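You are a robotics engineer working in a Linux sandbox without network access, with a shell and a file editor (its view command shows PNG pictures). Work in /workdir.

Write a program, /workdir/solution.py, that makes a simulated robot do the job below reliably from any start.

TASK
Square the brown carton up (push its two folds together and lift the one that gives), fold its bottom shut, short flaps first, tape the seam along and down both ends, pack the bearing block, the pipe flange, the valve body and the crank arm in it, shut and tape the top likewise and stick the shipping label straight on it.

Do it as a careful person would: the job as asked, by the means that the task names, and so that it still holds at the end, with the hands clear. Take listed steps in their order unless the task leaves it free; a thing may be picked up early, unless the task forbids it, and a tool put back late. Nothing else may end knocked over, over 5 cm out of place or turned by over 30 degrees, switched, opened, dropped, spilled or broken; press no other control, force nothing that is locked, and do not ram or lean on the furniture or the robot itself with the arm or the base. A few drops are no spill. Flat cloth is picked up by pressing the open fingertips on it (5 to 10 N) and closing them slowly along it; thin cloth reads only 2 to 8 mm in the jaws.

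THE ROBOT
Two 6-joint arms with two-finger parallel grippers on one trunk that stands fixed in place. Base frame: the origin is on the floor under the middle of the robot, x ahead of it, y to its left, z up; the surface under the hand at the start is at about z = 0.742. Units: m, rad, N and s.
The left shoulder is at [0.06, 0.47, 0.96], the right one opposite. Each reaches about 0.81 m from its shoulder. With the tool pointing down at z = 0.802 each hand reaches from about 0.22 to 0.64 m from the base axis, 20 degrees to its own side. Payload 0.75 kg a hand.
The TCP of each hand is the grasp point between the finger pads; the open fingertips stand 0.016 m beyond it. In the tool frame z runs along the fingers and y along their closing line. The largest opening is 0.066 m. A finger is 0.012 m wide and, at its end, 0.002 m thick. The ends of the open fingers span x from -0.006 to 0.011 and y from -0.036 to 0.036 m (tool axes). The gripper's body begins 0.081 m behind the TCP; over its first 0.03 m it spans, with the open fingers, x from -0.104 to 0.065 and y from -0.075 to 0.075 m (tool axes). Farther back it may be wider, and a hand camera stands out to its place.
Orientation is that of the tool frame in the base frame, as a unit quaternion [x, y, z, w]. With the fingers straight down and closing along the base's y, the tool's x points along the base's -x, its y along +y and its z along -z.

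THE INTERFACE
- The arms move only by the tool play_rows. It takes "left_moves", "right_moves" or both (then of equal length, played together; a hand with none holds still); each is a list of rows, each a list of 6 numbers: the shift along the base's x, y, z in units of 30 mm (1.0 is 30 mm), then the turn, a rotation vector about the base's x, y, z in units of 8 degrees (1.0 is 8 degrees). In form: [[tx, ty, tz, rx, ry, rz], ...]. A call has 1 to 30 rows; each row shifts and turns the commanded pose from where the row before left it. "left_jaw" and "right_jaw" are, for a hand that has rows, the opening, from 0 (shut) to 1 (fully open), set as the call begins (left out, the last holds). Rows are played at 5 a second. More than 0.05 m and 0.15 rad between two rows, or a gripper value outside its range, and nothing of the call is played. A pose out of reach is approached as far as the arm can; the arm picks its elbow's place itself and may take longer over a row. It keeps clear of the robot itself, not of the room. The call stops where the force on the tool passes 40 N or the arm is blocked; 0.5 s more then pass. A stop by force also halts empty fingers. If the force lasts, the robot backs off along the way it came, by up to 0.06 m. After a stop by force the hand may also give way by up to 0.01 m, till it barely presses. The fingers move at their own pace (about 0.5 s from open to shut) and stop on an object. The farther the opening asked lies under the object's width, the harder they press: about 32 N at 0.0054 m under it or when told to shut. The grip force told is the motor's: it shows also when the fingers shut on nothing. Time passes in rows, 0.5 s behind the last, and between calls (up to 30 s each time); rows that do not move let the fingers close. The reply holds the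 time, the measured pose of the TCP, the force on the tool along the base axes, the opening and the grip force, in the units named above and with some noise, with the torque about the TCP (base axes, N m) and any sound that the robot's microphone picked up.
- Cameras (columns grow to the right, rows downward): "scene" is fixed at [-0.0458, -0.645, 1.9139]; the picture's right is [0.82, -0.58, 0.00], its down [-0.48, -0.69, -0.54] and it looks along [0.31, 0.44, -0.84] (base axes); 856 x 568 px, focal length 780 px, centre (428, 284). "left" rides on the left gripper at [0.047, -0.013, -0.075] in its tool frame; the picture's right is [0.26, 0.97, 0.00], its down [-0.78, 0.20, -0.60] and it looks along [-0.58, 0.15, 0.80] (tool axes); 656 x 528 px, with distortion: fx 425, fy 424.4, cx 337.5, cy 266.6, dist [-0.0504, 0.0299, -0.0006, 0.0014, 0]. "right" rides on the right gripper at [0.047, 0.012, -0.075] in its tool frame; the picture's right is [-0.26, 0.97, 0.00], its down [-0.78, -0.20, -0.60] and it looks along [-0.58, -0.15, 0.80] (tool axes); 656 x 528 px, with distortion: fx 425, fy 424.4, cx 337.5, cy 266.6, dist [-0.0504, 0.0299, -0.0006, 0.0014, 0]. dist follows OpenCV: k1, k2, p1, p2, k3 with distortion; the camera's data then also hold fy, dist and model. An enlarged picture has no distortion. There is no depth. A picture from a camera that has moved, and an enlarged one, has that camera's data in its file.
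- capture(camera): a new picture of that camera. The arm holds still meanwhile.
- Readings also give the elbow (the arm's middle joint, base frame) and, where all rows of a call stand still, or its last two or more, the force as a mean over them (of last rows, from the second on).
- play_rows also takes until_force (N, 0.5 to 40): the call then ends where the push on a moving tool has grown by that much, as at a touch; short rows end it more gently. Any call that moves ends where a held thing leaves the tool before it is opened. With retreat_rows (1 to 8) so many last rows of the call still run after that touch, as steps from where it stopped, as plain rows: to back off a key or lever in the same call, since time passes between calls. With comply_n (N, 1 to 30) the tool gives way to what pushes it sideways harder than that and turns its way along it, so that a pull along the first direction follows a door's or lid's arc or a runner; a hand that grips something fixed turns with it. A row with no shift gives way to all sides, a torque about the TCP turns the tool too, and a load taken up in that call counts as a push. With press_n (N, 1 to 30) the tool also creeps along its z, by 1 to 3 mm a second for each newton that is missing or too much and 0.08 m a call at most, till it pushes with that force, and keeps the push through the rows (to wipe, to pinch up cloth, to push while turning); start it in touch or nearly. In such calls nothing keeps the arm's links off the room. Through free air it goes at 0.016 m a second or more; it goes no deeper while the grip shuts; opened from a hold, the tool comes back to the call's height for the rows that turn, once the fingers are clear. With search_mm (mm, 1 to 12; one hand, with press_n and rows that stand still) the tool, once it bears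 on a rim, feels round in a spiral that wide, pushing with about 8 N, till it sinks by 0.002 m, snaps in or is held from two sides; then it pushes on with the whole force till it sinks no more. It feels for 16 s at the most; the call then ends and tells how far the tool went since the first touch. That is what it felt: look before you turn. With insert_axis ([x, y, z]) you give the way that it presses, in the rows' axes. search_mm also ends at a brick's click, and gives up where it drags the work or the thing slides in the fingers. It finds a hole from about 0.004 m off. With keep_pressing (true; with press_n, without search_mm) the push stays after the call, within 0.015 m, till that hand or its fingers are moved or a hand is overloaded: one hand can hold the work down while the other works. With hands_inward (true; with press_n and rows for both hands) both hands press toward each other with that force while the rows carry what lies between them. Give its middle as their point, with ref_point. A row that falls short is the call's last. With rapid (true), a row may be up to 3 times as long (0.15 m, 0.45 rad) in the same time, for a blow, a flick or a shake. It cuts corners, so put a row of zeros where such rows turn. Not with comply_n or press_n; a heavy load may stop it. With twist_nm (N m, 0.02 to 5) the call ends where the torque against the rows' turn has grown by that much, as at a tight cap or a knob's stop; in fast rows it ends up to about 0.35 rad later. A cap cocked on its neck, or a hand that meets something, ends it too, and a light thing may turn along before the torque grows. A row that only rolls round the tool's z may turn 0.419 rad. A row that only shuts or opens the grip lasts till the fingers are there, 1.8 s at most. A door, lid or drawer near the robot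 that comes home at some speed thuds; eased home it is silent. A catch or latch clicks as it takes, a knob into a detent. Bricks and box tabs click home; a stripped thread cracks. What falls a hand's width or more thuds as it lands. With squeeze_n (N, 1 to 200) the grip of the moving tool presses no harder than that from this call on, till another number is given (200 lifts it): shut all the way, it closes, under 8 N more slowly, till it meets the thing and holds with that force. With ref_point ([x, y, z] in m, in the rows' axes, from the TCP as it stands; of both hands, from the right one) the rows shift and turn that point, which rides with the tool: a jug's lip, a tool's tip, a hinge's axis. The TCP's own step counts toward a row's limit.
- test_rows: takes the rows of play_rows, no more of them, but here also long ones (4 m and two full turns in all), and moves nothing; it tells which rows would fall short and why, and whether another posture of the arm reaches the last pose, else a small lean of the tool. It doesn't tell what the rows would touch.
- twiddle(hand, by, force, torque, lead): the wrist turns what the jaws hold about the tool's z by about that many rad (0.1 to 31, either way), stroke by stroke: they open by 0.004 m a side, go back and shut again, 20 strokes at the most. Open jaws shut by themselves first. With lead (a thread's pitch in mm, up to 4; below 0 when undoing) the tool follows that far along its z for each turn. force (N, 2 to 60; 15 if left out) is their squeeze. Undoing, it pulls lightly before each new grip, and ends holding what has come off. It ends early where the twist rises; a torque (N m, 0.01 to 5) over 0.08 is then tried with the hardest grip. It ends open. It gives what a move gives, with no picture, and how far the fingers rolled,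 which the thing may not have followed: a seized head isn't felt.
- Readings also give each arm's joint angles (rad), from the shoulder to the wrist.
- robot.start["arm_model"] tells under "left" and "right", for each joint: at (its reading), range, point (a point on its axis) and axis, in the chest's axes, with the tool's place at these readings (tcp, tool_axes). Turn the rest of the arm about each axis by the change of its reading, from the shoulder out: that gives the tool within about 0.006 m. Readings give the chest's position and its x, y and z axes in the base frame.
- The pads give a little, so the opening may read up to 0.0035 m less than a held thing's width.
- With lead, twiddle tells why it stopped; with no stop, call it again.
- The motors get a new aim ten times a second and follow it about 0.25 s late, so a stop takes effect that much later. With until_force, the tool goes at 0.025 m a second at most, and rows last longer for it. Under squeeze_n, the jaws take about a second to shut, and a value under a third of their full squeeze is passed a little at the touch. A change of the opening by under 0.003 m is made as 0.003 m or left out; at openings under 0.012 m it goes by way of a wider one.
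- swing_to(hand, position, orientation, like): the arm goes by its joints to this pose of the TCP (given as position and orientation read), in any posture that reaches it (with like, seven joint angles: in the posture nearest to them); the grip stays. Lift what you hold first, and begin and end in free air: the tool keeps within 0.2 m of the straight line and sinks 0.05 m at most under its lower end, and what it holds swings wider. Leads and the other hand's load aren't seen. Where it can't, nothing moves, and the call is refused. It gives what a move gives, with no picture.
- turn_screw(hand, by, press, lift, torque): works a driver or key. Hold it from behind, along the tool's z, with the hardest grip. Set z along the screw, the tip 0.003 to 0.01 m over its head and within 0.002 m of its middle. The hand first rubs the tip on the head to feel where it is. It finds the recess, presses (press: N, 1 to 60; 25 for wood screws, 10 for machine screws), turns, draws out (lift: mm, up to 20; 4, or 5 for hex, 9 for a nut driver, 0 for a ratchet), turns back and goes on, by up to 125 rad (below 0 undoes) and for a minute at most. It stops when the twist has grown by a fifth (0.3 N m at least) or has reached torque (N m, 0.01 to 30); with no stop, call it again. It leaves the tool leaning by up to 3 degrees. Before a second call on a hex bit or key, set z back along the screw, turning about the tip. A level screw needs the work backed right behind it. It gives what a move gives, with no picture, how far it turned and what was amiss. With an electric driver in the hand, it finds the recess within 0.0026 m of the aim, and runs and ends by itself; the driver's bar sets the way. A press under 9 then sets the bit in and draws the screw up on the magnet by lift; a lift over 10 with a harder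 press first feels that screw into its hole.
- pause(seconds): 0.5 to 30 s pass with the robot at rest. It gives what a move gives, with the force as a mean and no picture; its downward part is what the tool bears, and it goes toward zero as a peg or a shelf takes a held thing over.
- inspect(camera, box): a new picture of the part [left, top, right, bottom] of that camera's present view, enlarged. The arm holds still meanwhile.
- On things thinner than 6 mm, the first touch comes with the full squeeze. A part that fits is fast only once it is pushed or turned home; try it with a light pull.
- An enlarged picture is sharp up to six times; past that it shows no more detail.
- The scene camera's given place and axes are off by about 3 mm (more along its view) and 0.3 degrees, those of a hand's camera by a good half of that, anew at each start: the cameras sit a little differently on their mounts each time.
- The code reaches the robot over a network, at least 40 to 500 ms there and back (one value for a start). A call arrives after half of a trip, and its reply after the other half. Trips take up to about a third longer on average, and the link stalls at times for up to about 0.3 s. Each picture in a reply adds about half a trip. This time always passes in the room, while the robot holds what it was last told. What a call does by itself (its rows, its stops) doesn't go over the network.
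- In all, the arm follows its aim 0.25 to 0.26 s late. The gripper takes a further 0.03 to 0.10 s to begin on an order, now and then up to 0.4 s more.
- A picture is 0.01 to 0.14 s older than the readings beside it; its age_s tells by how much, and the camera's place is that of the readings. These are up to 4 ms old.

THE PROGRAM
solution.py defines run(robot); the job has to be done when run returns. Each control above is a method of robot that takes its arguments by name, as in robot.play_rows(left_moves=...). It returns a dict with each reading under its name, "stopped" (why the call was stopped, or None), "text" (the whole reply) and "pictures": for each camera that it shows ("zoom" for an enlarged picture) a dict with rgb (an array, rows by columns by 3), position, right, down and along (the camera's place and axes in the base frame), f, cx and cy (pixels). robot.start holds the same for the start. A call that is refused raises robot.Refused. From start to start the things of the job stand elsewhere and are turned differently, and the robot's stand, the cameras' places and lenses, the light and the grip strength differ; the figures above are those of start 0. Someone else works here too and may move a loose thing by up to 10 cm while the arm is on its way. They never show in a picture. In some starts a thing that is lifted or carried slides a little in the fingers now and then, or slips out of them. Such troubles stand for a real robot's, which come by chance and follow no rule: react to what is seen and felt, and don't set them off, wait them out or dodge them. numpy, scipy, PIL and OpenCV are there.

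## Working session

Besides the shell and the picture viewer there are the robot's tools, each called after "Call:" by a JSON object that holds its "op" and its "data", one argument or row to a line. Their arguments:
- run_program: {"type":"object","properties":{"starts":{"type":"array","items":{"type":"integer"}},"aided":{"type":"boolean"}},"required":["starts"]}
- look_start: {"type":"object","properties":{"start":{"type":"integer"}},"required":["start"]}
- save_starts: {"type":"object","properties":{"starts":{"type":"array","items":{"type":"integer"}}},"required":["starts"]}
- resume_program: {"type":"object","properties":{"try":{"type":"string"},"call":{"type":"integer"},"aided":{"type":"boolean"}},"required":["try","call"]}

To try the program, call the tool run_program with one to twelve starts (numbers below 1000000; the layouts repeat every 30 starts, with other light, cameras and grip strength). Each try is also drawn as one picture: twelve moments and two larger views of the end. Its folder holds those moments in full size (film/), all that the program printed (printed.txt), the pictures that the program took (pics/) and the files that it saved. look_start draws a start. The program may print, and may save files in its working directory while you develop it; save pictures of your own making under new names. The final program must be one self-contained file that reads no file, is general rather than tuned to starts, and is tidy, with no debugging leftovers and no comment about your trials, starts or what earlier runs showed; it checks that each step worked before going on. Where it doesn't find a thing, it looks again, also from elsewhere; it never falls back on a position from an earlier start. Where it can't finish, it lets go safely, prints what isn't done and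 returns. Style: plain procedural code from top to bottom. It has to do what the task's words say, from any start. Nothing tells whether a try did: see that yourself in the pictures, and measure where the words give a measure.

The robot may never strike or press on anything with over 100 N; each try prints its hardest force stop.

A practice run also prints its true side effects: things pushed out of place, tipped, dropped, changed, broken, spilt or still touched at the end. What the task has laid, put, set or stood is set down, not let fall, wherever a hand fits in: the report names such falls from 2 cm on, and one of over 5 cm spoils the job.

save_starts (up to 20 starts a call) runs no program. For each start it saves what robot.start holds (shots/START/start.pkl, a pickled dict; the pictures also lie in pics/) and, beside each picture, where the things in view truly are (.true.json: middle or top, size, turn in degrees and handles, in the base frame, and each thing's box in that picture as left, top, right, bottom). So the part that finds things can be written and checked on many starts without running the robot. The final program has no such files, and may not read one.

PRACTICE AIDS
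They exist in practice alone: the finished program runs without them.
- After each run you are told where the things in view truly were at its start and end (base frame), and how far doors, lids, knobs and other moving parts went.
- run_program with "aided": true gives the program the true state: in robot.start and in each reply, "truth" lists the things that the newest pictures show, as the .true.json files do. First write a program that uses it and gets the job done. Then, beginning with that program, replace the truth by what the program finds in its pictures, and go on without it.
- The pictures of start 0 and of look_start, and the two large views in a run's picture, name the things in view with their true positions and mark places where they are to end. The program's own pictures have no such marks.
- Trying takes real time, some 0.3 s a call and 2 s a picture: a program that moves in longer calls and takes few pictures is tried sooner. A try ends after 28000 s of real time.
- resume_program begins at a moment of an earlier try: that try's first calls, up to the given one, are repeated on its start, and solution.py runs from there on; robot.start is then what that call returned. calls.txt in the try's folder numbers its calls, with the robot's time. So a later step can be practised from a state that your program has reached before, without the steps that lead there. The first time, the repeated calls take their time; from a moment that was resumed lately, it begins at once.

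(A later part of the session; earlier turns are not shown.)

View /workdir/runs/117_start122/film.png

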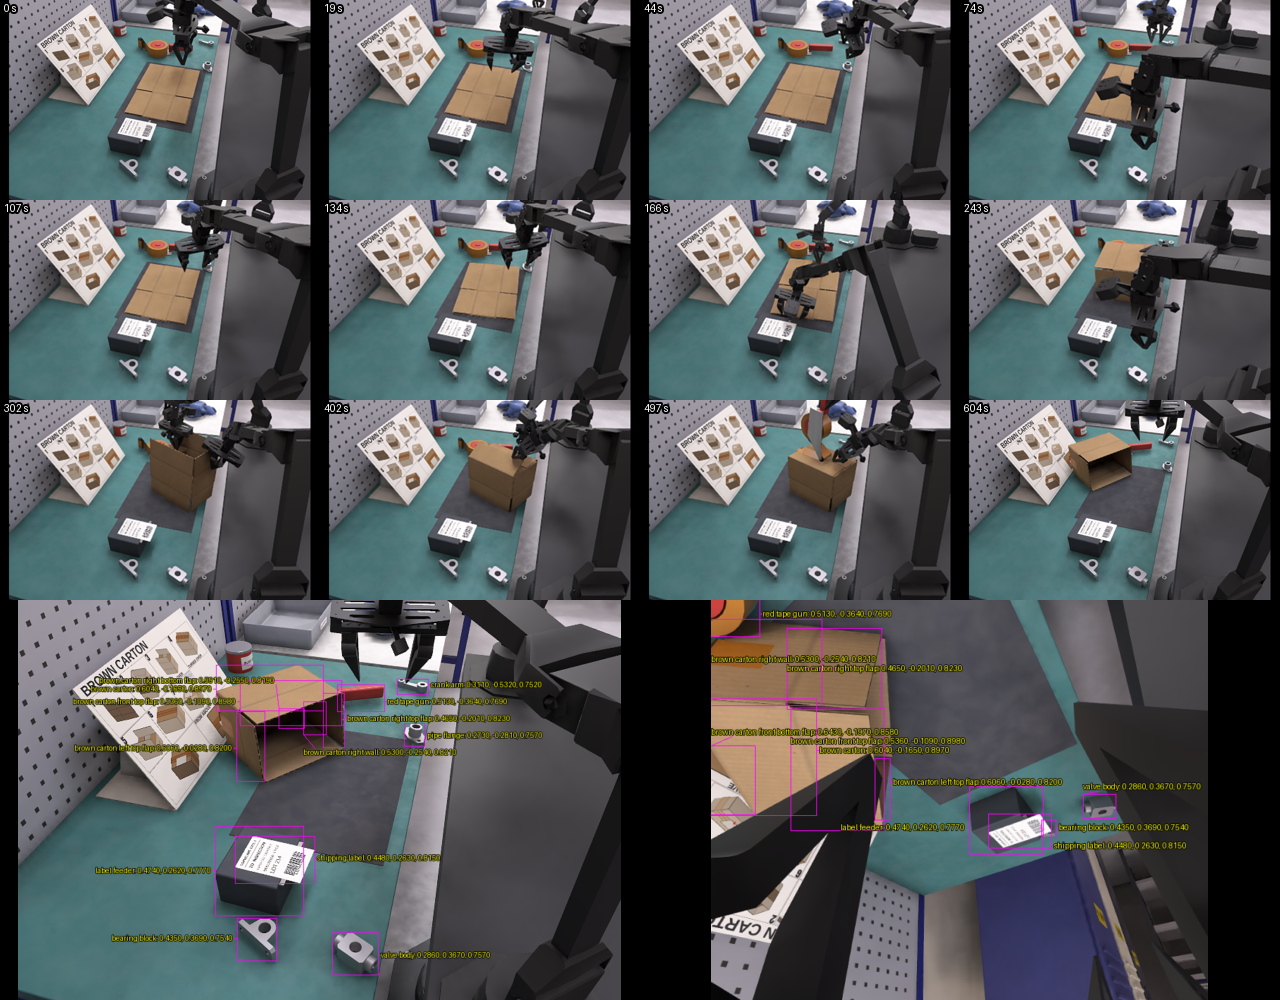

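```bash
cd /workdir; tail -60 runs/117_start122/calls.txt | cut -c1-260
```

```text
294 510.8 s play_rows
295 511.9 s play_rows
296 513.0 s play_rows
297 514.1 s play_rows
298 515.2 s play_rows
299 516.3 s play_rows
300 517.4 s play_rows
301 518.5 s play_rows
302 519.6 s play_rows
303 520.7 s play_rows
304 521.6 s play_rows
305 527.6 s play_rows
306 528.8 s pause
307 529.0 s capture
308 530.2 s play_rows
309 531.1 s play_rows
310 532.0 s play_rows
311 533.1 s play_rows
312 534.2 s play_rows
313 535.1 s play_rows
314 536.0 s play_rows
315 537.2 s pause
316 537.4 s capture
317 539.5 s play_rows
318 541.4 s play_rows
319 542.9 s play_rows
320 544.2 s play_rows
321 546.1 s play_rows
322 548.6 s play_rows
323 549.7 s play_rows
324 551.0 s play_rows
325 557.8 s play_rows
326 558.6 s play_rows
327 559.9 s pause
328 560.0 s capture
329 562.4 s play_rows
330 563.7 s play_rows
331 567.2 s play_rows
332 569.1 s play_rows
333 570.9 s play_rows
334 572.5 s play_rows
335 578.9 s play_rows
336 580.1 s pause
337 580.3 s capture
338 588.5 s play_rows
339 589.7 s pause
340 589.9 s capture
341 590.2 s capture
342 590.5 s inspect
343 593.8 s play_rows
344 595.0 s pause
345 595.2 s capture
346 595.5 s capture
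347 595.8 s inspect
348 600.4 s play_rows
349 601.6 s pause
350 601.8 s capture
351 602.1 s capture
352 602.4 s inspect
353 603.7 s inspect
```

```bash
cd /workdir; ls runs/117_start122/pics | tail -30; ls runs/117_start122/film; grep -n "" runs/117_start122/log.txt | sed -n '/tape1\|short1/,$p' | cut -c1-150 | head -90
```

```text
307_right.json
307_right.png
349_right.json
349_right.png
358_right.json
358_right.png
371_right.json
371_right.png
380_right.json
380_right.png
384_left.json
384_left.png
385_right.json
385_right.png
386_zoom.json
386_zoom.png
389_left.json
389_left.png
390_right.json
390_right.png
391_zoom.json
391_zoom.png
394_left.json
394_left.png
395_right.json
395_right.png
396_zoom.json
396_zoom.png
397_zoom.json
397_zoom.png
00_0s.png
01_19s.png
02_44s.png
03_74s.png
04_107s.png
05_134s.png
06_166s.png
07_243s.png
08_302s.png
09_402s.png
10_497s.png
11_604s.png
128:== saved short1 call 206 t 373.6
129:cpu 9.5
130:climbed 0.9019
131:long plan [-45.0, 0.0, 16.8227, -37.4534, 187.8364] [0.0401, 0.0063]
132:above [0.402, 0.01, 0.868] 153.0 90 lbf=89 lw=87 rbf=87
133:start [0.402, 0.01, 0.868] 153.0 90 lbf=89 rbf=87
134:bear 0 L 0.0 0.0 0.0 | -0.0 0.1 -0.3 R 0.0 0.0 0.0 | -1.0 -0.0 -0.9 [0.402, 0.01, 0.868] 153.0 90 lbf=89 rbf=87
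135:bear 1 L -0.6 -1.1 -0.2 | -2.7 -0.6 -0.3 R 0.4 1.1 -0.5 | -1.2 2.0 0.3 [0.404, 0.01, 0.869] 153.0 90 fbf=3 kbf=7 lbf=89 rbf=87
136:bear 2 L -1.4 -1.7 -0.5 | -3.7 -2.3 -0.3 R 0.9 2.7 -1.3 | -1.6 2.8 -0.3 [0.405, 0.012, 0.868] 153.0 90 fbf=6 kbf=15 lbf=89 rbf=87
137:bear 3 L -2.1 -2.3 -0.7 | -4.3 -2.8 -0.2 R 1.2 4.2 -2.7 | 0.9 1.3 0.4 [0.405, 0.012, 0.868] 153.0 90 fbf=7 kbf=27 lbf=89 rbf=87
138:bear 4 L -2.7 -2.9 -1.0 | -4.4 -2.4 -0.0 R 1.6 5.0 -4.2 | 0.9 1.3 0.2 [0.405, 0.011, 0.868] 153.0 90 fbf=7 kbf=40 lbf=89 rbf=88
139:bear 5 L -3.4 -3.2 -1.1 | -3.6 -1.3 -0.4 R 2.1 5.9 -6.8 | 0.8 1.3 2.0 [0.404, 0.009, 0.869] 153.0 90 fbf=8 kbf=56 lbf=89 rbf=89
140:bear 6 L -3.5 -2.3 -0.7 | -2.7 0.2 -0.2 R 1.7 5.1 -7.2 | 1.5 1.0 2.2 [0.404, 0.01, 0.869] 153.0 90 fbf=8 kbf=68 lbf=89 rbf=89
141:bear 7 L -3.6 -0.9 -0.3 | -0.4 0.4 -0.1 R 1.3 4.1 -7.1 | 1.3 0.1 1.5 [0.403, 0.012, 0.869] 154.0 90 fbf=8 kbf=79 lbf=89 rbf=89
142:bear 8 L -3.3 0.1 -0.2 | 0.2 0.2 -0.1 R 0.8 2.9 -6.8 | 1.4 -0.4 -1.0 [0.403, 0.012, 0.869] 154.0 90 fbf=5 kbf=86 lbf=89 lw=87 rbf=90
143:bear 9 L -3.3 0.1 -0.2 | 0.2 0.1 -0.1 R 1.0 2.9 -7.1 | 1.4 -0.3 -0.1 [0.403, 0.013, 0.869] 154.0 90 fbf=5 kbf=88 lbf=90 lw=87 rbf=90
144:right down [0.401, 0.014, 0.869] 155.0 90 kbf=90 lbf=90 lw=87 rbf=90
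145:bear 0 L -0.5 -0.9 -0.2 | -3.6 -2.2 -1.6 R -0.0 -0.0 -14.0 | 1.9 0.2 1.9 [0.401, 0.013, 0.868] 155.0 90 fbf=8 kbf=90 lbf=90 lw=87 rbf=90
146:bear 1 L -1.2 -1.9 -1.2 | -4.1 -2.4 -2.2 R -0.0 -0.0 -14.0 | 1.8 0.6 1.9 [0.401, 0.013, 0.868] 155.0 90 fbf=18 kbf=90 lbf=90 lw=87 rbf=90
147:bear 2 L -1.9 -2.8 -2.6 | -3.3 -0.7 -2.2 R -0.0 -0.0 -14.0 | 2.0 0.7 1.9 [0.401, 0.013, 0.869] 155.0 90 fbf=30 kbf=90 lbf=90 lw=87 rbf=90
148:bear 3 L -2.5 -2.9 -4.2 | -2.9 0.5 -1.0 R -0.0 -0.0 -14.0 | 2.1 0.8 1.9 [0.401, 0.013, 0.869] 155.0 90 fbf=43 kbf=90 lbf=90 lw=87 rbf=90
149:bear 4 L -3.0 -2.4 -5.6 | 5.6 4.7 0.5 R -0.0 -0.0 -14.0 | 2.1 0.9 1.8 [0.401, 0.013, 0.869] 155.0 90 fbf=60 kbf=90 ktf=3 lbf=90 lw=87 rbf=90
150:bear 5 L -2.3 -1.0 -6.0 | 12.2 7.3 1.1 R -0.0 -0.0 -14.0 | 2.0 0.9 1.9 [0.401, 0.013, 0.868] 155.0 90 fbf=72 kbf=90 ktf=3 lbf=90 lw=87 rbf=90
151:bear 6 L -0.7 0.6 -5.9 | 3.4 1.8 1.1 R -0.0 -0.0 -14.0 | 2.0 0.9 1.9 [0.401, 0.013, 0.868] 155.0 90 fbf=79 kbf=90 ktf=3 lbf=90 lw=87 rbf=90
152:bear 7 L 0.0 1.6 -5.7 | 2.2 0.7 1.5 R -0.0 -0.0 -14.0 | 1.9 0.7 1.8 [0.401, 0.013, 0.868] 155.0 90 fbf=90 kbf=90 lbf=90 lw=87 rbf=90
153:bear 8 L 0.3 1.6 -5.4 | 2.2 0.7 1.6 R -0.0 -0.0 -14.0 | 1.9 0.8 1.9 [0.401, 0.013, 0.868] 155.0 90 fbf=90 kbf=90 lbf=90 lw=87 rbf=90
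154:held [2.0605, 0.7927, 1.6373, -6.7657, 8.7939, 0.1418]
155:held [0.401, 0.013, 0.868] 155.0 90 fbf=90 kbf=90 lbf=90 rbf=90
156:shares [0.74, 0.69, 0.7, 0.64]
157:shares [0.74, 0.7, 0.7, 0.64]
158:shares [0.77, 0.7, 0.7, 0.64]
159:carton is bottom up [0.3684, -0.0541] [64.8, 87.6, 84.9, 90.5] 0.77
160:long [0.401, 0.012, 0.868] 155.0 90 fbf=90 kbf=90 ktf=3 lbf=90 rbf=90
161:spot tape gun [0.5191, -0.3783, 0.1634] 0.7954 1.0
162:still there tape gun 0.5 [0.002, 0.01]
163:raise 0.4297
164:stood [0.401, 0.012, 0.868] 155.0 90 fbf=90 kbf=90 ktf=3 lbf=90 rbf=90
165:grip [0.8247, -0.0931, 1.273] [0.1374, -0.5587, 0.0025] 39.5588 0.7248
166:r -147 0 -46 L0 P 0.0 0.0 lag 4 0 -3 [z -40 y -3 t90]
167:grip [-0.4328, 0.0107, 0.5334] [0.0259, 0.2275, -0.1551] 39.3315 0.7215
168:r -137 0 -46 L0 P 0.0 0.0 lag 3 0 -0 [z -43 y -4 t90]
169:r -125 0 -46 L0 P 1.2 0.0 lag 3 -3 -0 [z -44 y -0 t90]
170:r -109 0 -46 L0 P 3.1 0.0 lag -1 -3 -1 [z -47 y 0 t90] rip
171:r -108 -1 -37 L0 P 3.1 0.6 lag -1 -4 0 [z -40 y -2 t90] rip
172:r -107 -2 -28 L-1 P 3.1 0.6 lag -1 -4 1 [z -32 y -6 t91]
173:r -107 -3 -19 L-2 P 3.1 0.7 lag -0 -5 0 [z -22 y -3 t90]
174:r -106 -3 -10 L-2 P 3.1 0.7 lag 0 -3 -1 [z -12 y -8 t91] rip
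175:far [0.4, 0.012, 0.868] 155.0 90 fbf=90 kbf=90 ktf=3 lbf=90 rbf=90
176:r -127 0 -10 L-2 P 0.0 0.0 lag 1 -1 2 [z -14 y -12 t93]
177:r -107 0 24 L-3 P 0.0 0.0 lag 0 1 -0 [z 23 y -14 t93]
178:grip [-1.797, 0.0799, 0.4122] [-0.1197, -3.1231, -0.5182] 42.4536 0.7284
179:r -107 0 24 L-3 P 0.0 0.0 lag 2 0 2 [z 25 y -3 t90]
180:r -107 0 12 L-3 P -0.0 -1.7 lag -1 -2 2 [z 12 y 0 t89]
181:r -107 0 7 L-3 P 0.0 -4.3 lag -2 -2 -2 [z 12 y -2 t90] rip
182:r -98 -1 8 L-3 P 0.0 -4.3 lag 1 -2 -0 [z 12 y -3 t90]
183:r -89 -1 9 L-3 P 0.1 -4.3 lag -1 -3 0 [z 12 y -1 t89] rip
184:r -80 -2 9 L-3 P 0.0 -4.3 lag 0 -4 -0 [z 11 y -1 t89]
185:r -71 -3 9 L-4 P 0.0 -4.3 lag -1 -2 -0 [z 11 y -3 t89] rip
186:r -62 -2 9 L-4 P -0.1 -4.3 lag 1 -2 -0 [z 11 y -5 t90]
187:r -53 -2 9 L-4 P 0.0 -4.3 lag 0 -2 0 [z 11 y -5 t90] rip
188:r -44 -2 9 L-4 P 0.0 -4.3 lag -0 -2 -0 [z 11 y -2 t89]
189:r -35 -1 9 L-5 P 0.0 -4.3 lag 0 -1 -0 [z 11 y -4 t90] rip
190:r -26 -1 9 L-5 P 0.0 -4.3 lag -0 -2 0 [z 11 y -2 t89]
191:r -17 -1 9 L-5 P 0.0 -4.3 lag 0 -3 -0 [z 11 y -3 t90] rip
192:r -8 -2 9 L-5 P 0.1 -4.3 lag 1 -2 -0 [z 11 y -3 t90]
193:r 0 -2 9 L-6 P 0.1 -4.3 lag 0 -3 -0 [z 11 y -2 t89] rip
194:r 9 -2 10 L-6 P 0.1 -4.3 lag 1 -3 -0 [z 11 y -2 t89]
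195:middle [0.401, 0.011, 0.868] 155.0 90 fbf=90 kbf=90 ktf=3 lbf=90 rbf=90
196:left off [0.401, 0.013, 0.868] 155.0 90 fbf=90 kbf=90 lbf=90 lw=87 rbf=90
197:left on [0.4, 0.01, 0.868] 155.0 90 fbf=90 kbf=90 lbf=90 lw=87 rbf=90
198:r 18 -2 10 L-6 P 0.0 -4.3 lag 1 -3 0 [z 11 y -3 t89] rip
199:r 27 -3 10 L-6 P 0.1 -4.3 lag -0 -3 -0 [z 11 y -4 t89]
200:r 36 -3 10 L-7 P 0.1 -4.3 lag 1 -3 0 [z 11 y -5 t90] rip
201:r 45 -3 10 L-7 P 0.1 -4.3 lag -1 -3 -0 [z 11 y -3 t89]
202:r 54 -2 10 L-7 P 0.1 -4.3 lag -1 -3 -0 [z 11 y -3 t89] rip
203:r 63 -2 10 L-7 P -0.0 -4.3 lag -0 -3 0 [z 11 y -3 t89]
204:r 72 -2 10 L-8 P -0.0 -4.3 lag 0 -4 -0 [z 11 y -2 t89] rip
205:r 81 -3 10 L-8 P -0.0 -4.3 lag -2 -4 -0 [z 11 y -2 t89]
206:r 90 -3 10 L-8 P -0.2 -4.3 lag 2 -6 -0 [z 10 y -2 t89]
207:r 99 -4 11 L-8 P -0.0 -4.3 lag -0 -4 0 [z 11 y -4 t89] rip
208:r 99 0 14 L-8 P 0.0 0.0 lag -2 -0 -3 [z 17 y -3 t90]
209:r 137 0 -11 L-77 P 0.0 0.0 lag -1 -5 -1 [z -16 y 3 yaw -1]
210:edge [0.4, 0.01, 0.868] 155.0 90 fbf=90 ftf=-3 kbf=90 lbf=90 lw=87 rbf=90
211:grip [-0.8527, -0.2703, 0.0794] [-0.0346, 0.5312, 0.379] 41.924 0.7665
212:r 137 0 -11 L-77 P 0.0 0.0 lag -1 -6 0 [z -16 y 2 yaw -1]
213:r 125 0 -11 L-77 P -1.2 -0.0 lag 3 -2 -2 [z -16 y -1 yaw -1] rip
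214:r 120 0 -19 L-75 P -3.0 -0.6 lag -1 -2 -2 [z -27 y 1 yaw -1] rip
215:r 120 -1 -28 L-74 P -3.0 -0.8 lag 1 -2 -4 [z -36 y -0 yaw -1]
216:r 120 -1 -38 L-72 P -3.0 -1.2 lag 1 -2 -0 [z -49 y 2 yaw -2] rip
217:near [0.4, 0.009, 0.868] 155.0 90 fbf=90 ftf=-3 kbf=90 lbf=90 lw=87 rbf=90
```

```bash
cd /workdir; cat src/motion.py
```

```text
from vision import *

# ---------------------------------------------------------------- moving

JAW = 0.066
TIP = vec(0.004, 0, 0.016)
STIFFNESS = vec(48, 200, 200, 70, 37, 10)
HAND_HULL = np.vstack([block((-0.002, -0.036, 0.016), (0.010, 0.036, 0.016))[::2], block((-0.040, -0.076, -0.110), (0.035, 0.076, -0.075)),
                       block((-0.110, -0.030, -0.135), (0.065, 0.030, -0.075))])
# The robot's trunk and shoulders, with the margin that its arms keep from them.
ROBOT_BODY = np.array([block((-0.3, -0.6, 0.3), (0.174, 0.6, 0.842))] + [
    shoulder(hand) + block((-0.1, -0.075, -0.2), (ahead, 0.075, top)) for hand in HANDS for ahead, top in ((0.11, -0.06), (0.07, 0.04))])
STICKING = vec(0.28, 0.56, 0.46, 0.15, 0.10, 0.28) * DEG
ELBOW_WEIGHT, WRIST_WEIGHT, HAND_WEIGHT = 3.5, 4.1, 2.8


class Trouble(Exception):
    """Something that keeps a step from being finished."""


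def note(*a):
    pass


def begin(robot):
    S = {"robot": robot, "reply": robot.start, "errors": np.zeros(len(ERRORS_SPREAD)), "errors cov": np.diag(ERRORS_SPREAD ** 2),
         "order": {}, "aim": {}, "joints": {}, "heading": {}, "push": {}, "pushing": {}, "bias": {},
         "point": {hand: TIP for hand in HANDS}, "load": {hand: (TIP, 0.0) for hand in HANDS},
         "things": {}, "solids": {}, "packed": [], "taken": {}, "grip": None}
    for hand in HANDS:
        resume_from_here(S, hand)
    return S


def read_pose(S, hand):
    reply = S["reply"]
    return pose(reply[hand + "_position"], Rotation.from_quat(reply[hand + "_orientation"]).as_matrix())


def offsets(S, hand):
    return S["errors"][ERRORS_AT[hand]:ERRORS_AT[hand] + 6]


def tool(S, hand):
    """Where the tool truly is."""
    q = read_joints(S["reply"], hand)
    return arm_chain(hand, q + offsets(S, hand))[0] @ inv(arm_chain(hand, q)[0]) @ read_pose(S, hand)


def tip(S, hand):
    return at(tool(S, hand), TIP)


def tip_pose(p, R):
    return pose(p - R @ TIP, R)


def width(S, hand):
    return S["reply"][hand + "_grip_width"]


def holds(S, hand, size):
    return -0.007 < width(S, hand) - size < 0.004


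def other_hand(hand):
    return HANDS[1 - HANDS.index(hand)]


def resume_from_here(S, hand):
    S["aim"][hand] = tool(S, hand)
    S["joints"][hand] = read_joints(S["reply"], hand) + offsets(S, hand)
    S["heading"][hand], S["bias"][hand] = np.zeros(6), np.zeros(6)
    S["push"][hand] = S["pushing"][hand] = np.zeros(3)
    S["order"][hand] = orders_for(S, hand, [S["aim"][hand]])[0][0]


def anchor(S, hand):
    """In free air, put the arm's command back on the aim; a stop or a pose out of reach leaves it in an unknown place."""
    S["bias"][hand] = np.zeros(6)
    T, q, _ = orders_for(S, hand, [S["aim"][hand]])[0]
    try:
        S["reply"] = S["robot"].swing_to(hand=hand, position=T[:3, 3].tolist(), orientation=Rotation.from_matrix(T[:3, :3]).as_quat().tolist(),
                                         like=np.insert(q, 2, 0.0).tolist())
        S["order"][hand] = T
    except S["robot"].Refused as refusal:
        print(refusal)
    note("anchor", hand, np.round(lag(S, hand) * vec(1000, 1000, 1000, 57, 57, 57)), S["reply"]["stopped"])


def joints_for(hand, T, near):
    found = [near + wrap(q - near) for q in arm_solutions(hand, T)]
    return min(found, key=lambda q: np.abs(q - near)[3:].sum()) if found else near


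def ease(hand, poses):
    """How well inside its reach and its joints' ranges the arm can keep along the poses (1 is well), and its first joint angles."""
    margin = min(1.0, (0.602 - max(reach(hand, T) for T in poses)) / 0.05)
    best = (min(margin, 0.0) - 9, None)
    for first in arm_solutions(hand, poses[0]):
        qs = [first]
        for T in poses[1:]:
            qs.append(joints_for(hand, T, qs[-1]))
        qs = np.array(qs)
        room = np.minimum(qs - JOINT_LOW, JOINT_HIGH - qs).min(0) / (vec(20, 12, 20, 35, 20, 35) * DEG)
        straight = np.abs(qs[:, 4]).min() / (25 * DEG)
        best = max(best, (min(margin, room.min(), straight) - 0.01 * np.abs(qs[:, [3, 5]]).mean(), first), key=lambda b: b[0])
    return best


def blend_push(S, hand, share):
    return S["pushing"][hand] + share * (S["push"][hand] - S["pushing"][hand])


def short_of_stretch(hand, T, limit):
    """The pose, drawn towards the shoulder so that the elbow never passes through the straight arm, where it would stick."""
    return shifted(T, -max(0.0, reach(hand, T) - limit) * unit(at(T, -HAND_LENGTH * EZ) - shoulder(hand)))


def orders_for(S, hand, path):
    """The poses to command so that the tool truly follows the path: each soft joint is led by its friction and by what it bears."""
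    q, heading, bias, orders = S["joints"][hand], S["heading"][hand], S["bias"][hand], []
    middle, weight = S["load"][hand]
    for T in path:
        q, before = joints_for(hand, T, q), q
        heading = np.clip(heading + (q - before) / (0.25 * STICKING), -1, 1)
        model, points, dirs = arm_chain(hand, q)
        torques = np.cross(dirs, at(T, S["point"][hand]) - points) @ blend_push(S, hand, (len(orders) + 1) / len(path))
        for place, newton, joints in ((points[2], ELBOW_WEIGHT, 2), (points[3], WRIST_WEIGHT, 3), (at(T, -0.1 * EZ), HAND_WEIGHT, 6), (at(T, middle), weight, 6)):
            torques[:joints] += newton * np.cross(dirs, place - points)[:joints, 2]
        led = q - offsets(S, hand) + torques / STIFFNESS + STICKING * vec(1, (1 + abs(torques[1])) / 4, 1, 1, 1, 1) * heading
        order = arm_chain(hand, led)[0] @ inv(model) @ T
        orders.append((short_of_stretch(hand, pose(order[:3, 3] + bias[:3], order[:3, :3] @ rot(bias[3:])), 0.602), q, heading))
    return orders


def follow(S, left=None, right=None, jaws=None, **options):
    """Play paths of true tool poses, one pose to a row."""
    paths = {hand: [short_of_stretch(hand, T, 0.598) for T in path] for hand, path in zip(HANDS, (left, right)) if path is not None}
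    count = max(len(path) for path in paths.values())
    paths = {hand: path + path[-1:] * (count - len(path)) for hand, path in paths.items()}
    done = 0
    while done < count:
        orders = {hand: orders_for(S, hand, path[done:done + 30]) for hand, path in paths.items()}
        rows, used = {hand: [] for hand in paths}, 0
        for k in range(min(30, count - done)):
            gaps = [gap(S["order"][hand], orders[hand][k][0]) for hand in paths]
            parts = min(30, max(1, *(int(np.ceil(max(d / 0.048, a / 0.145))) for d, a in gaps)))
            if len(rows[next(iter(paths))]) + parts > 30:
                break
            for hand in paths:
                A, (B, S["joints"][hand], S["heading"][hand]) = S["order"][hand], orders[hand][k]
                row = np.concatenate([(B[:3, 3] - A[:3, 3]) / 0.03, rotvec(B[:3, :3] @ A[:3, :3].T) / (8 * DEG)]) / parts
                rows[hand] += [row.tolist()] * parts
                S["order"][hand], S["aim"][hand] = B, paths[hand][done + k]
            used += 1
        call = dict(options)
        for hand in paths:
            call[hand + "_moves"] = rows[hand]
            if jaws and hand in jaws and done == 0:
                call[hand + "_jaw"] = float(np.clip(jaws[hand] / JAW, 0, 1))
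        S["reply"] = S["robot"].play_rows(**call)
        odd_note(S)
        done += used
        S["pushing"].update({hand: S["push"][hand] for hand in paths})
        for hand in paths:
            measured = read_joints(S["reply"], hand) + offsets(S, hand)
            if np.abs(measured - S["joints"][hand]).max() > 1.0:
                note("posture differs", hand, measured / DEG, S["joints"][hand] / DEG)
                S["joints"][hand] = joints_for(hand, S["aim"][hand], measured)
        if S["reply"]["stopped"]:
            note("stopped", S["reply"]["stopped"][:70], [(hand, tip(S, hand), lag(S, hand)[:3] * 1000, read_joints(S["reply"], hand) / DEG, S["reply"][hand + "_contact_force"]) for hand in paths])
            for hand in HANDS:
                resume_from_here(S, hand)
            peek(S, "STOP")
            raise Trouble("the arms were " + S["reply"]["stopped"])


def move(S, left=None, right=None, step=0.035, turn=0.14, **options):
    """Straight lines through one pose or a list of poses for each hand; lists are walked side by side."""
    goals = {hand: [g] if isinstance(g, np.ndarray) else list(g) for hand, g in zip(HANDS, (left, right)) if g is not None}
    paths, last = {hand: [] for hand in goals}, dict(S["aim"])
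    for k in range(max(len(g) for g in goals.values())):
        ahead = {hand: g[min(k, len(g) - 1)] for hand, g in goals.items()}
        count = max(1, *(int(np.ceil(max(np.divide(gap(last[hand], T), (step, turn))) - 1e-6)) for hand, T in ahead.items()))
        for hand, T in ahead.items():
            paths[hand] += [blend(last[hand], T, (i + 1) / count) for i in range(count)]
            last[hand] = T
    follow(S, **paths, **options)


def hull(T):
    return at(T, HAND_HULL)


def hand_solids(opening):
    """The two fingers, then the rest of the hand, in the tool's frame."""
    finger = np.where(BOX_CORNERS[:, 2:] > 0, block((-0.002, 0, 0), (0.010, 0.003, 0.016)), block((-0.032, 0, -0.045), (0.028, 0.024, 0)))
    side = [finger + (0, opening / 2, 0), block((-0.032, opening / 2, -0.081), (0.028, opening / 2 + 0.028, -0.045))]
    return np.array([part * vec(1, s, 1) for part in side for s in (1, -1)] + [
        block((-0.040, -0.076, -0.111), (0.035, 0.076, -0.079)), block((0.030, -0.030, -0.095), (0.066, 0.030, -0.062)),
        block((-0.112, -0.030, -0.137), (-0.040, 0.030, -0.086)), block((-0.036, -0.036, -0.230), (0.036, 0.036, -0.111))])


def clearance(ours, theirs):
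    """The least distance between two sets of blocks, a little short if anything; negative where they overlap."""
    edges = np.vstack([(s[:, [1, 2, 4]] - s[:, :1]).reshape(-1, 3) for s in (ours, theirs)])
    edges /= np.linalg.norm(edges, axis=1, keepdims=True) * np.where(edges @ (0.9, 0.3, 0.1) < 0, -1, 1)[:, None]
    edges = edges[np.unique(np.round(edges, 1) @ (441, 21, 1), return_index=True)[1]]
    i, j = np.triu_indices(len(edges), 1)
    ways = np.vstack([edges, np.cross(edges[i], edges[j]), edges[i] + edges[j], edges[i] - edges[j]])
    ways /= np.maximum(np.linalg.norm(ways, axis=1, keepdims=True), 1e-9)
    a, b = ours @ ways.T, theirs @ ways.T
    return np.maximum(a.min(1)[:, None] - b.max(1)[None], b.min(1)[None] - a.max(1)[:, None]).max(2).min()


def best_of(options, *ratings):
    """The option whose worst rating is the best, and that rating; the cheaper ratings come first, ties go to the earlier option."""
    best = (None, -np.inf)
    for option in options:
        score = 1.0
        for rating in ratings:
            score = min(score, rating(option))
            if score <= best[1]:
                break
        else:
            best = (option, score)
            if score >= 0.95:
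                break
    return best


def climb(starts, spread, *ratings, rounds=260):
    """Improve the worst rating of the best few starts by random steps; returns the best numbers."""
    random, spread = np.random.default_rng(0), np.asarray(spread, float)

    def rate(x, beaten=-np.inf):
        scores = []
        for rating in ratings:
            scores += np.minimum(np.atleast_1d(rating(x)), 1.5).tolist()
            if min(scores) <= beaten:
                break
        return -0.1 * np.logaddexp.reduce(-10 * np.array(scores))

    best = (-np.inf, None)
    for score, x in sorted(((rate(x), x) for x in starts), key=lambda found: -found[0])[:4]:
        for k in range(rounds):
            if score > 1.0:
                note("climbed", score)
                return x
            other = x + spread * random.normal(size=len(x)) * (random.random(len(x)) < 0.5) * (1 - 0.8 * k / rounds)
            score, x = max((score, x), (rate(other, score), other), key=lambda found: found[0])
        best = max(best, (score, x), key=lambda found: found[0])
        if score > 0.7:
            break
    note("climbed", best[0])
    return best[1]


def free_path(S, hand, T, floor):
    """From the aim to T: the wrist goes straight, or over a hump to keep the hand above the floor, and its joints turn evenly."""
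    q0, q = S["joints"][hand], arm_solutions(hand, T)[0]
    a, b = (P[:3, 3] - HAND_LENGTH * P[:3, 2] for P in (S["aim"][hand], T))
    count = int(np.ceil(max(np.linalg.norm(b - a) / 0.035 + abs(q - q0)[3:5].sum() / 0.25, abs(q - q0)[3:].sum() / 0.13, 2)))
    first, last = hull(S["aim"][hand])[:, 2].min(), hull(T)[:, 2].min()
    path = []
    for s in np.arange(1, count) / count:
        wrist, P = a + s * (b - a), None
        for _ in range(2):
            if P is not None:
                wrist = wrist + EZ * max(0.0, min(floor, first + 0.6 * s, last + 0.6 * (1 - s)) - hull(P)[:, 2].min())
            out = wrist - shoulder(hand)
            wrist = shoulder(hand) + unit(out) * min(np.linalg.norm(out), 0.60)
            arm = arm_solutions(hand, pose(wrist + HAND_LENGTH * EZ))[0]
            P = arm_chain(hand, np.concatenate([arm[:3], (q0 + s * (q - q0))[3:]]))[0]
        path.append(P)
    return path + [T]


def travel(S, left=None, right=None, floor=0.86, **options):
    """Through free air to the first of the poses that each hand is to take, in the posture that suits them all."""
    paths = {}
    for hand, goal in zip(HANDS, (left, right)):
        if goal is not None:
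            poses = [goal] if isinstance(goal, np.ndarray) else goal
            if not arm_solutions(hand, poses[0]):
                raise Trouble("the %s hand can't reach its work" % hand)
            paths[hand] = free_path(S, hand, poses[0], floor)
    follow(S, **paths, **options)
    for hand in paths:
        if np.any(np.divide(gap(S["aim"][hand], tool(S, hand)), (0.025, 0.14)) > 1):
            anchor(S, hand)


def go(S, hand, goal, jaw=None, **options):
    move(S, **{hand: goal}, jaws=None if jaw is None else {hand: jaw}, **options)


def set_jaw(S, hand, opening, rows=3, **options):
    follow(S, **{hand: [S["aim"][hand]] * rows}, jaws={hand: opening}, **options)


def lag(S, hand):
    """How far the tool is from its aim: shift and turn."""
    A, T = S["aim"][hand], tool(S, hand)
    return np.concatenate([A[:3, 3] - T[:3, 3], rotvec(A[:3, :3] @ T[:3, :3].T)])


def settle(S, *hands, within=0.002, tries=3):
    """In free air, take out what the soft joints leave between the aim and the tool."""
    for _ in range(tries):
        off = [hand for hand in hands if np.linalg.norm(lag(S, hand)[:3]) > within or np.linalg.norm(lag(S, hand)[3:]) > 0.03]
        if not off:
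            return
        for hand in off:
            miss = joints_for(hand, tool(S, hand), S["joints"][hand]) - S["joints"][hand]
            S["heading"][hand] = np.clip(S["heading"][hand] - miss / (0.25 * STICKING) * (np.abs(miss) > 0.12 * DEG), -1, 1)
            limit = np.repeat([0.045, 0.16], 3)
            behind = np.concatenate([lag(S, hand)[:3], lag(S, hand)[3:] @ S["aim"][hand][:3, :3]])
            S["bias"][hand] = np.clip(S["bias"][hand] + 0.8 * behind, -limit, limit)
        follow(S, **{hand: [S["aim"][hand]] for hand in off})


def feel(S, hand, way, limit, step=0.002, behind=0.0035):
    """Creep along a way till the tool stays behind its aim. Returns whether it met something."""
    start, before = S["aim"][hand], lag(S, hand)[:3] @ way
    for distance in np.arange(step, limit + step / 2, step):
        follow(S, **{hand: [shifted(start, distance * way)]})
        if lag(S, hand)[:3] @ way - before > behind:
            return True
    return False


def strongest_push(S, hand, way):
    """The most that the soft joints give along a way before the arm counts as blocked."""
    model, points, dirs = arm_chain(hand, S["joints"][hand])
    J = np.cross(dirs, model[:3, 3] - points)
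    return 0.056 / np.linalg.norm(J.T @ (J @ way / STIFFNESS))


def point_lag(S, hand):
    return at(S["aim"][hand], S["point"][hand]) - at(tool(S, hand), S["point"][hand])


def missing_force(S, hand, behind=None):
    """The further push that would bring a lagging tool to its aim."""
    model, points, dirs = arm_chain(hand, S["joints"][hand])
    J = np.cross(dirs, at(model, S["point"][hand]) - points)
    return np.linalg.solve(J.T @ (J / STIFFNESS[:, None]) + 0.0015 * np.eye(3), point_lag(S, hand) if behind is None else behind)


def bear_along(S, steps, most=6.0, step=0.008):
    """Take each hand through its (pose, expected push) steps; what it lags is made up for by pushing harder, up to a limit."""
    extra = {hand: np.zeros(3) for hand in steps}
    for k in range(len(next(iter(steps.values())))):
        for hand in steps:
            S["push"][hand] = steps[hand][k][1] + extra[hand]
        move(S, **{hand: steps[hand][k][0] for hand in steps}, step=step)
        bear_note(S, k)
        for hand in steps:
            extra[hand] = extra[hand] + 0.8 * missing_force(S, hand)
            extra[hand] *= min(1.0, most / max(np.linalg.norm(extra[hand]), 1e-9))


def rest(S, seconds=0.5):
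    S["reply"] = S["robot"].pause(seconds=seconds)


def look(S, camera):
    return make_view(S, camera, S["robot"].capture(camera=camera)["pictures"][camera], S["reply"])


def look_closely(S, points):
    """An enlarged picture of the scene camera round these points."""
    picture = S["scene"]
    h, w = picture["rgb"].shape[:2]
    uv = project(picture, points)
    size = min(max(np.ptp(uv[:, 0]) / w, np.ptp(uv[:, 1]) / h, 1 / 6) * vec(w, h), vec(w, h), key=lambda s: s[0])
    corner = np.clip((uv.min(0) + uv.max(0) - size) / 2, 0, vec(w, h) - size)
    box = [int(round(v)) for v in (*corner, *(corner + size))]
    return make_view(S, "scene", S["robot"].inspect(camera="scene", box=box)["pictures"]["zoom"], S["reply"])


def leaning(tilt, towards, closing):
    """Tool axes with the fingers down, leant by tilt so that they point towards a bearing, closing along another."""
    z = vec(np.sin(tilt) * np.cos(towards), np.sin(tilt) * np.sin(towards), -np.cos(tilt))
    lean = rot(unit(np.cross(-EZ, z)) * abs(tilt))
    return lean @ axes(-EZ, vec(np.cos(closing), np.sin(closing), 0))


def eased(hand, T, limit=0.575):
    """The pose, leant about the fingertips towards the shoulder as far as the arm's reach needs."""
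    for _ in range(40):
        if reach(hand, T) > limit:
            T = turned(T, unit(np.cross(T[:3, 2], at(T, TIP) - shoulder(hand))) * DEG, at(T, TIP))
    return T


def parked(hand):
    return pose((0.27, 0.40 * SIDE[hand], 1.0), axes(-EZ, EY))


def lift_off(S, *hands):
    """The hands stop pushing and rise straight up a little, so that they drag nothing along."""
    S["push"].update({hand: np.zeros(3) for hand in hands})
    move(S, **{hand: [shifted(S["aim"][hand], up * EZ) for up in (0.004, 0.014)] for hand in hands})


def withdraw(S, *hands):
    """The hands back off the way their fingers point, then rise."""
    lift_off(S, *hands)
    ways = {}
    for hand in hands:
        back = shifted(S["aim"][hand], -0.04 * S["aim"][hand][:3, 2])
        ways[hand] = [back, eased(hand, shifted(back, EZ * np.clip(0.97 - at(back, TIP)[2], 0.0, 0.15)))]
    move(S, **ways, step=0.02)


def release(S, hand, opening):
    S["taken"].pop(hand, None)
    S["load"][hand] = (TIP, 0.0)
    set_jaw(S, hand, opening)


def back_off(S):
    """Both hands leave their work, and what they still hold is set down where it was taken."""
    if S["grip"] is not None:
        set_jaw(S, "right", 0.0, 2, squeeze_n=200)
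    withdraw(S, *HANDS)
    for hand in HANDS:
        anchor(S, hand)
    for hand, (T, size) in list(S["taken"].items()):
        if holds(S, hand, size):
            travel(S, **{hand: eased(hand, shifted(T, 0.08 * EZ))}, floor=0.97)
            go(S, hand, T, step=0.012)
        release(S, hand, min(size + 0.02, JAW))
        withdraw(S, hand)


def attempt(S, action, *args, **options):
    """Do something with the hands; where it goes wrong, they back off. Returns whether it ran to its end."""
    for then in (lambda S: action(S, *args, **options), back_off, back_off, back_off):
        try:
            then(S)
            return then is not back_off
        except Trouble as trouble:
            print(trouble)
            note("!! trouble", trouble)
    raise Trouble("the hands can't get clear")


def peek(*a, **k):
    pass


def show_fit(*a, **k):
    pass


def odd_note(*a, **k):
    pass


def bear_note(*a, **k):
    pass


def true_side(S):
    return ""
```

```bash
cd /workdir; ls runs/117_start122/pics | grep png | tr '\n' ' '; python3 tools/mont.py /tmp/m.png 2 1.0 runs/117_start122/pics/349_right.png runs/117_start122/pics/358_right.png runs/117_start122/pics/371_right.png runs/117_start122/pics/380_right.png; cat src/main.py
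```

```text
000_left.png 000_right.png 000_scene.png 005_scene.png 006_left.png 007_right.png 011_zoom.png 015_left.png 019_left.png 023_left.png 027_left.png 031_left.png 035_left.png 040_right.png 044_right.png 048_right.png 052_right.png 056_right.png 060_right.png 067_left.png 068_right.png 072_left.png 073_right.png 074_zoom.png 092_left.png 093_right.png 094_zoom.png 141_left.png 142_right.png 143_zoom.png 169_left.png 170_right.png 171_zoom.png 239_left.png 240_right.png 241_zoom.png 271_right.png 272_zoom.png 275_right.png 280_right.png 291_right.png 294_right.png 307_right.png 349_right.png 358_right.png 371_right.png 380_right.png 384_left.png 385_right.png 386_zoom.png 389_left.png 390_right.png 391_zoom.png 394_left.png 395_right.png 396_zoom.png 397_zoom.png from square import *

# ---------------------------------------------------------------- the job


def working_place(S, stance, y, yaw):
    """The standing carton as near to the robot as the bench's edge allows."""
    flaps = {key: SHUT for key in FLAP_KEYS[4:] if stance == "upright"}
    return carton_state(stance, max(0.36, S["mat"][0] - BENCH_EDGE + 0.115), y, yaw * DEG, flaps=flaps)


def bring_to(S, y, yaw, within):
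    """Slide the carton to its working place, unless it stands near enough."""
    for _ in range(3):
        box = S["box"]
        goal = box | {"place": working_place(S, box["stance"], y, yaw)["place"]}
        if np.all(np.abs(box["place"] - goal["place"]) < within):
            return
        attempt(S, shift_carton, box, goal)
        find_carton(S, goal, box)


def keep_in_reach(S):
    if S["box"]["stance"] == "upright":
        bring_to(S, -0.03, 64, (0.028, 0.03, 9 * DEG))
    else:
        bring_to(S, -0.06, 62, (0.04, 0.04, 13 * DEG))


def long_angles(box):
    return [flap_angle(box, wall) for wall in LONG_FLAP.values()]


def with_long_flaps(box, *pairs):
    return [with_flaps(with_flaps(box, left, "back"), right, "front") for left, right in pairs]


def look_round(S):
    S["box"] = lying_box(survey(S), FLAT_FOLD)
    missing = scan(S, SHAPES)
    if missing:
        raise Trouble("the %s can't be found" % missing[0])
    S["gun's place"] = S["things"]["tape gun"]
    find_carton(S, S["box"], fold_spread=0.01)


def stand_bottom_up(S):
    for _ in range(3):
        box, goal = S["box"], working_place(S, "bottom up", -0.06, 62)
        attempt(S, stand_on_end, box, goal)
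        if find_carton(S, goal | {"fold": box["fold"]}, box, loose=UPPER_FLAPS)["stance"] == "bottom up":
            return
    raise Trouble("the carton doesn't stand on end")


def shut_short_flaps(S):
    for _ in range(4):
        keep_in_reach(S)
        box = S["box"]
        felt = attempt(S, fold_short_flaps, box)
        box = find_carton(S, *(with_flaps(with_flaps(box, left, "left"), right, "right") for left in (86, 0) for right in (86, 0)), loose=UPPER_FLAPS)
        if felt and min(flap_angle(box, hand) for hand in HANDS) > 40:
            S["box"] = with_flaps(box, 86, *HANDS)
            return
    raise Trouble("the short flaps don't stay in")


def shut_long_flaps(S):
    """Ends with the left hand holding both flaps down."""
    for _ in range(5):
        keep_in_reach(S)
        box = S["box"]
        if min(long_angles(box)) < -15:
            attempt(S, swing_long_flaps, box, 32)
        elif attempt(S, hold_long_flaps if min(long_angles(box)) > 68 else fold_long_flaps, box):
            held = find_carton(S, *with_long_flaps(box, (90, 90), (90, 35), (35, 90), (15, 15)), hands=["right"], loose=UPPER_FLAPS[::2])
            peek(S, "long")
            if min(long_angles(held)) > 70:
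                return
            withdraw(S, "left")
        find_carton(S, *with_long_flaps(box | {"place": S["box"]["place"]}, (5, 5), (35, 35), (60, 60), (5, 35), (35, 5)), box, loose=UPPER_FLAPS[::2])
    raise Trouble("the long flaps don't shut")


def put_gun_back(S):
    for _ in range(4):
        if S["grip"] is None:
            attempt(S, straighten_gun)
            return
        attempt(S, lay_gun_down)
    raise Trouble("the tape gun can't be laid down")


def shut_and_tape(S):
    for passes in range(3):
        shut_long_flaps(S)
        box = S["box"]
        if attempt(S, take_gun):
            attempt(S, lay_tape, box)
        put_gun_back(S)
        box = find_carton(S, *with_long_flaps(box, (90, 90), (60, 60), (35, 35)), loose=UPPER_FLAPS[::2])
        peek(S, "taped")
        if min(long_angles(box)) > 68:
            box = S["box"] = with_flaps(box, 90, *WALLS)
            shown = tape_shown(box, S["views"] + [end_view(S, box, end) for end in (-1, 1)])
            if 0 not in (shown[1:-1] if passes else shown):
                return
    raise Trouble("the seam isn't taped from end to end")


def turn_upright(S):
    for _ in range(3):
        bring_to(S, -0.06, 66, (0.03, 0.025, 7 * DEG))
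        box, goal = S["box"], working_place(S, "upright", -0.06, 66)
        attempt(S, turn_over, box, goal)
        unturned = box | {"place": find_carton(S, goal, loose=UPPER_FLAPS)["place"]}
        if np.nansum(tape_shown(unturned, S["views"])[3:-3]) < 6:
            return
        S["box"] = unturned
    raise Trouble("the carton isn't turned over")


def open_for_packing(S):
    """The long flaps are bent outward, to make room for the hands."""
    bring_to(S, -0.02, 63, (0.012, 0.012, 5 * DEG))
    for _ in range(3):
        box = S["box"]
        attempt(S, swing_long_flaps, box, -80)
        if max(long_angles(find_carton(S, *with_long_flaps(box, (-40, -40), (-10, -10)), loose=UPPER_FLAPS))) < -20:
            return
    raise Trouble("the long flaps don't stay open")


def pack_parts(S):
    for name in PARTS:
        keep_in_reach(S)
        pack(S, name)


STEPS = [("finding the things", look_round), ("squaring the carton", square_up), ("standing it on end", stand_bottom_up),
         ("folding the bottom's short flaps", shut_short_flaps), ("shutting and taping the bottom", shut_and_tape),
         ("turning the carton over", turn_upright), ("opening its top", open_for_packing), ("packing the parts", pack_parts),
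         ("folding the top's short flaps", shut_short_flaps), ("shutting and taping the top", shut_and_tape), ("sticking the label on", stick_label)]


def clear_hands(S):
    back_off(S)
    if S["grip"] is not None:
        lay_gun_down(S)
    travel(S, parked("left"), parked("right"), floor=0.98, jaws={hand: JAW for hand in HANDS})


def run(robot):
    S = begin(robot)
    for k, (_, step) in enumerate(STEPS):
        try:
            step(S)
        except (Trouble, robot.Refused) as trouble:
            print("Giving up, since %s. Not done: %s." % (trouble, ", ".join(what for what, _ in STEPS[k:])))
            break
    else:
        print("The carton is packed, taped and labelled.")
    try:
        attempt(S, clear_hands)
    except (Trouble, robot.Refused) as trouble:
        print("The hands aren't parked, since %s." % trouble)
```

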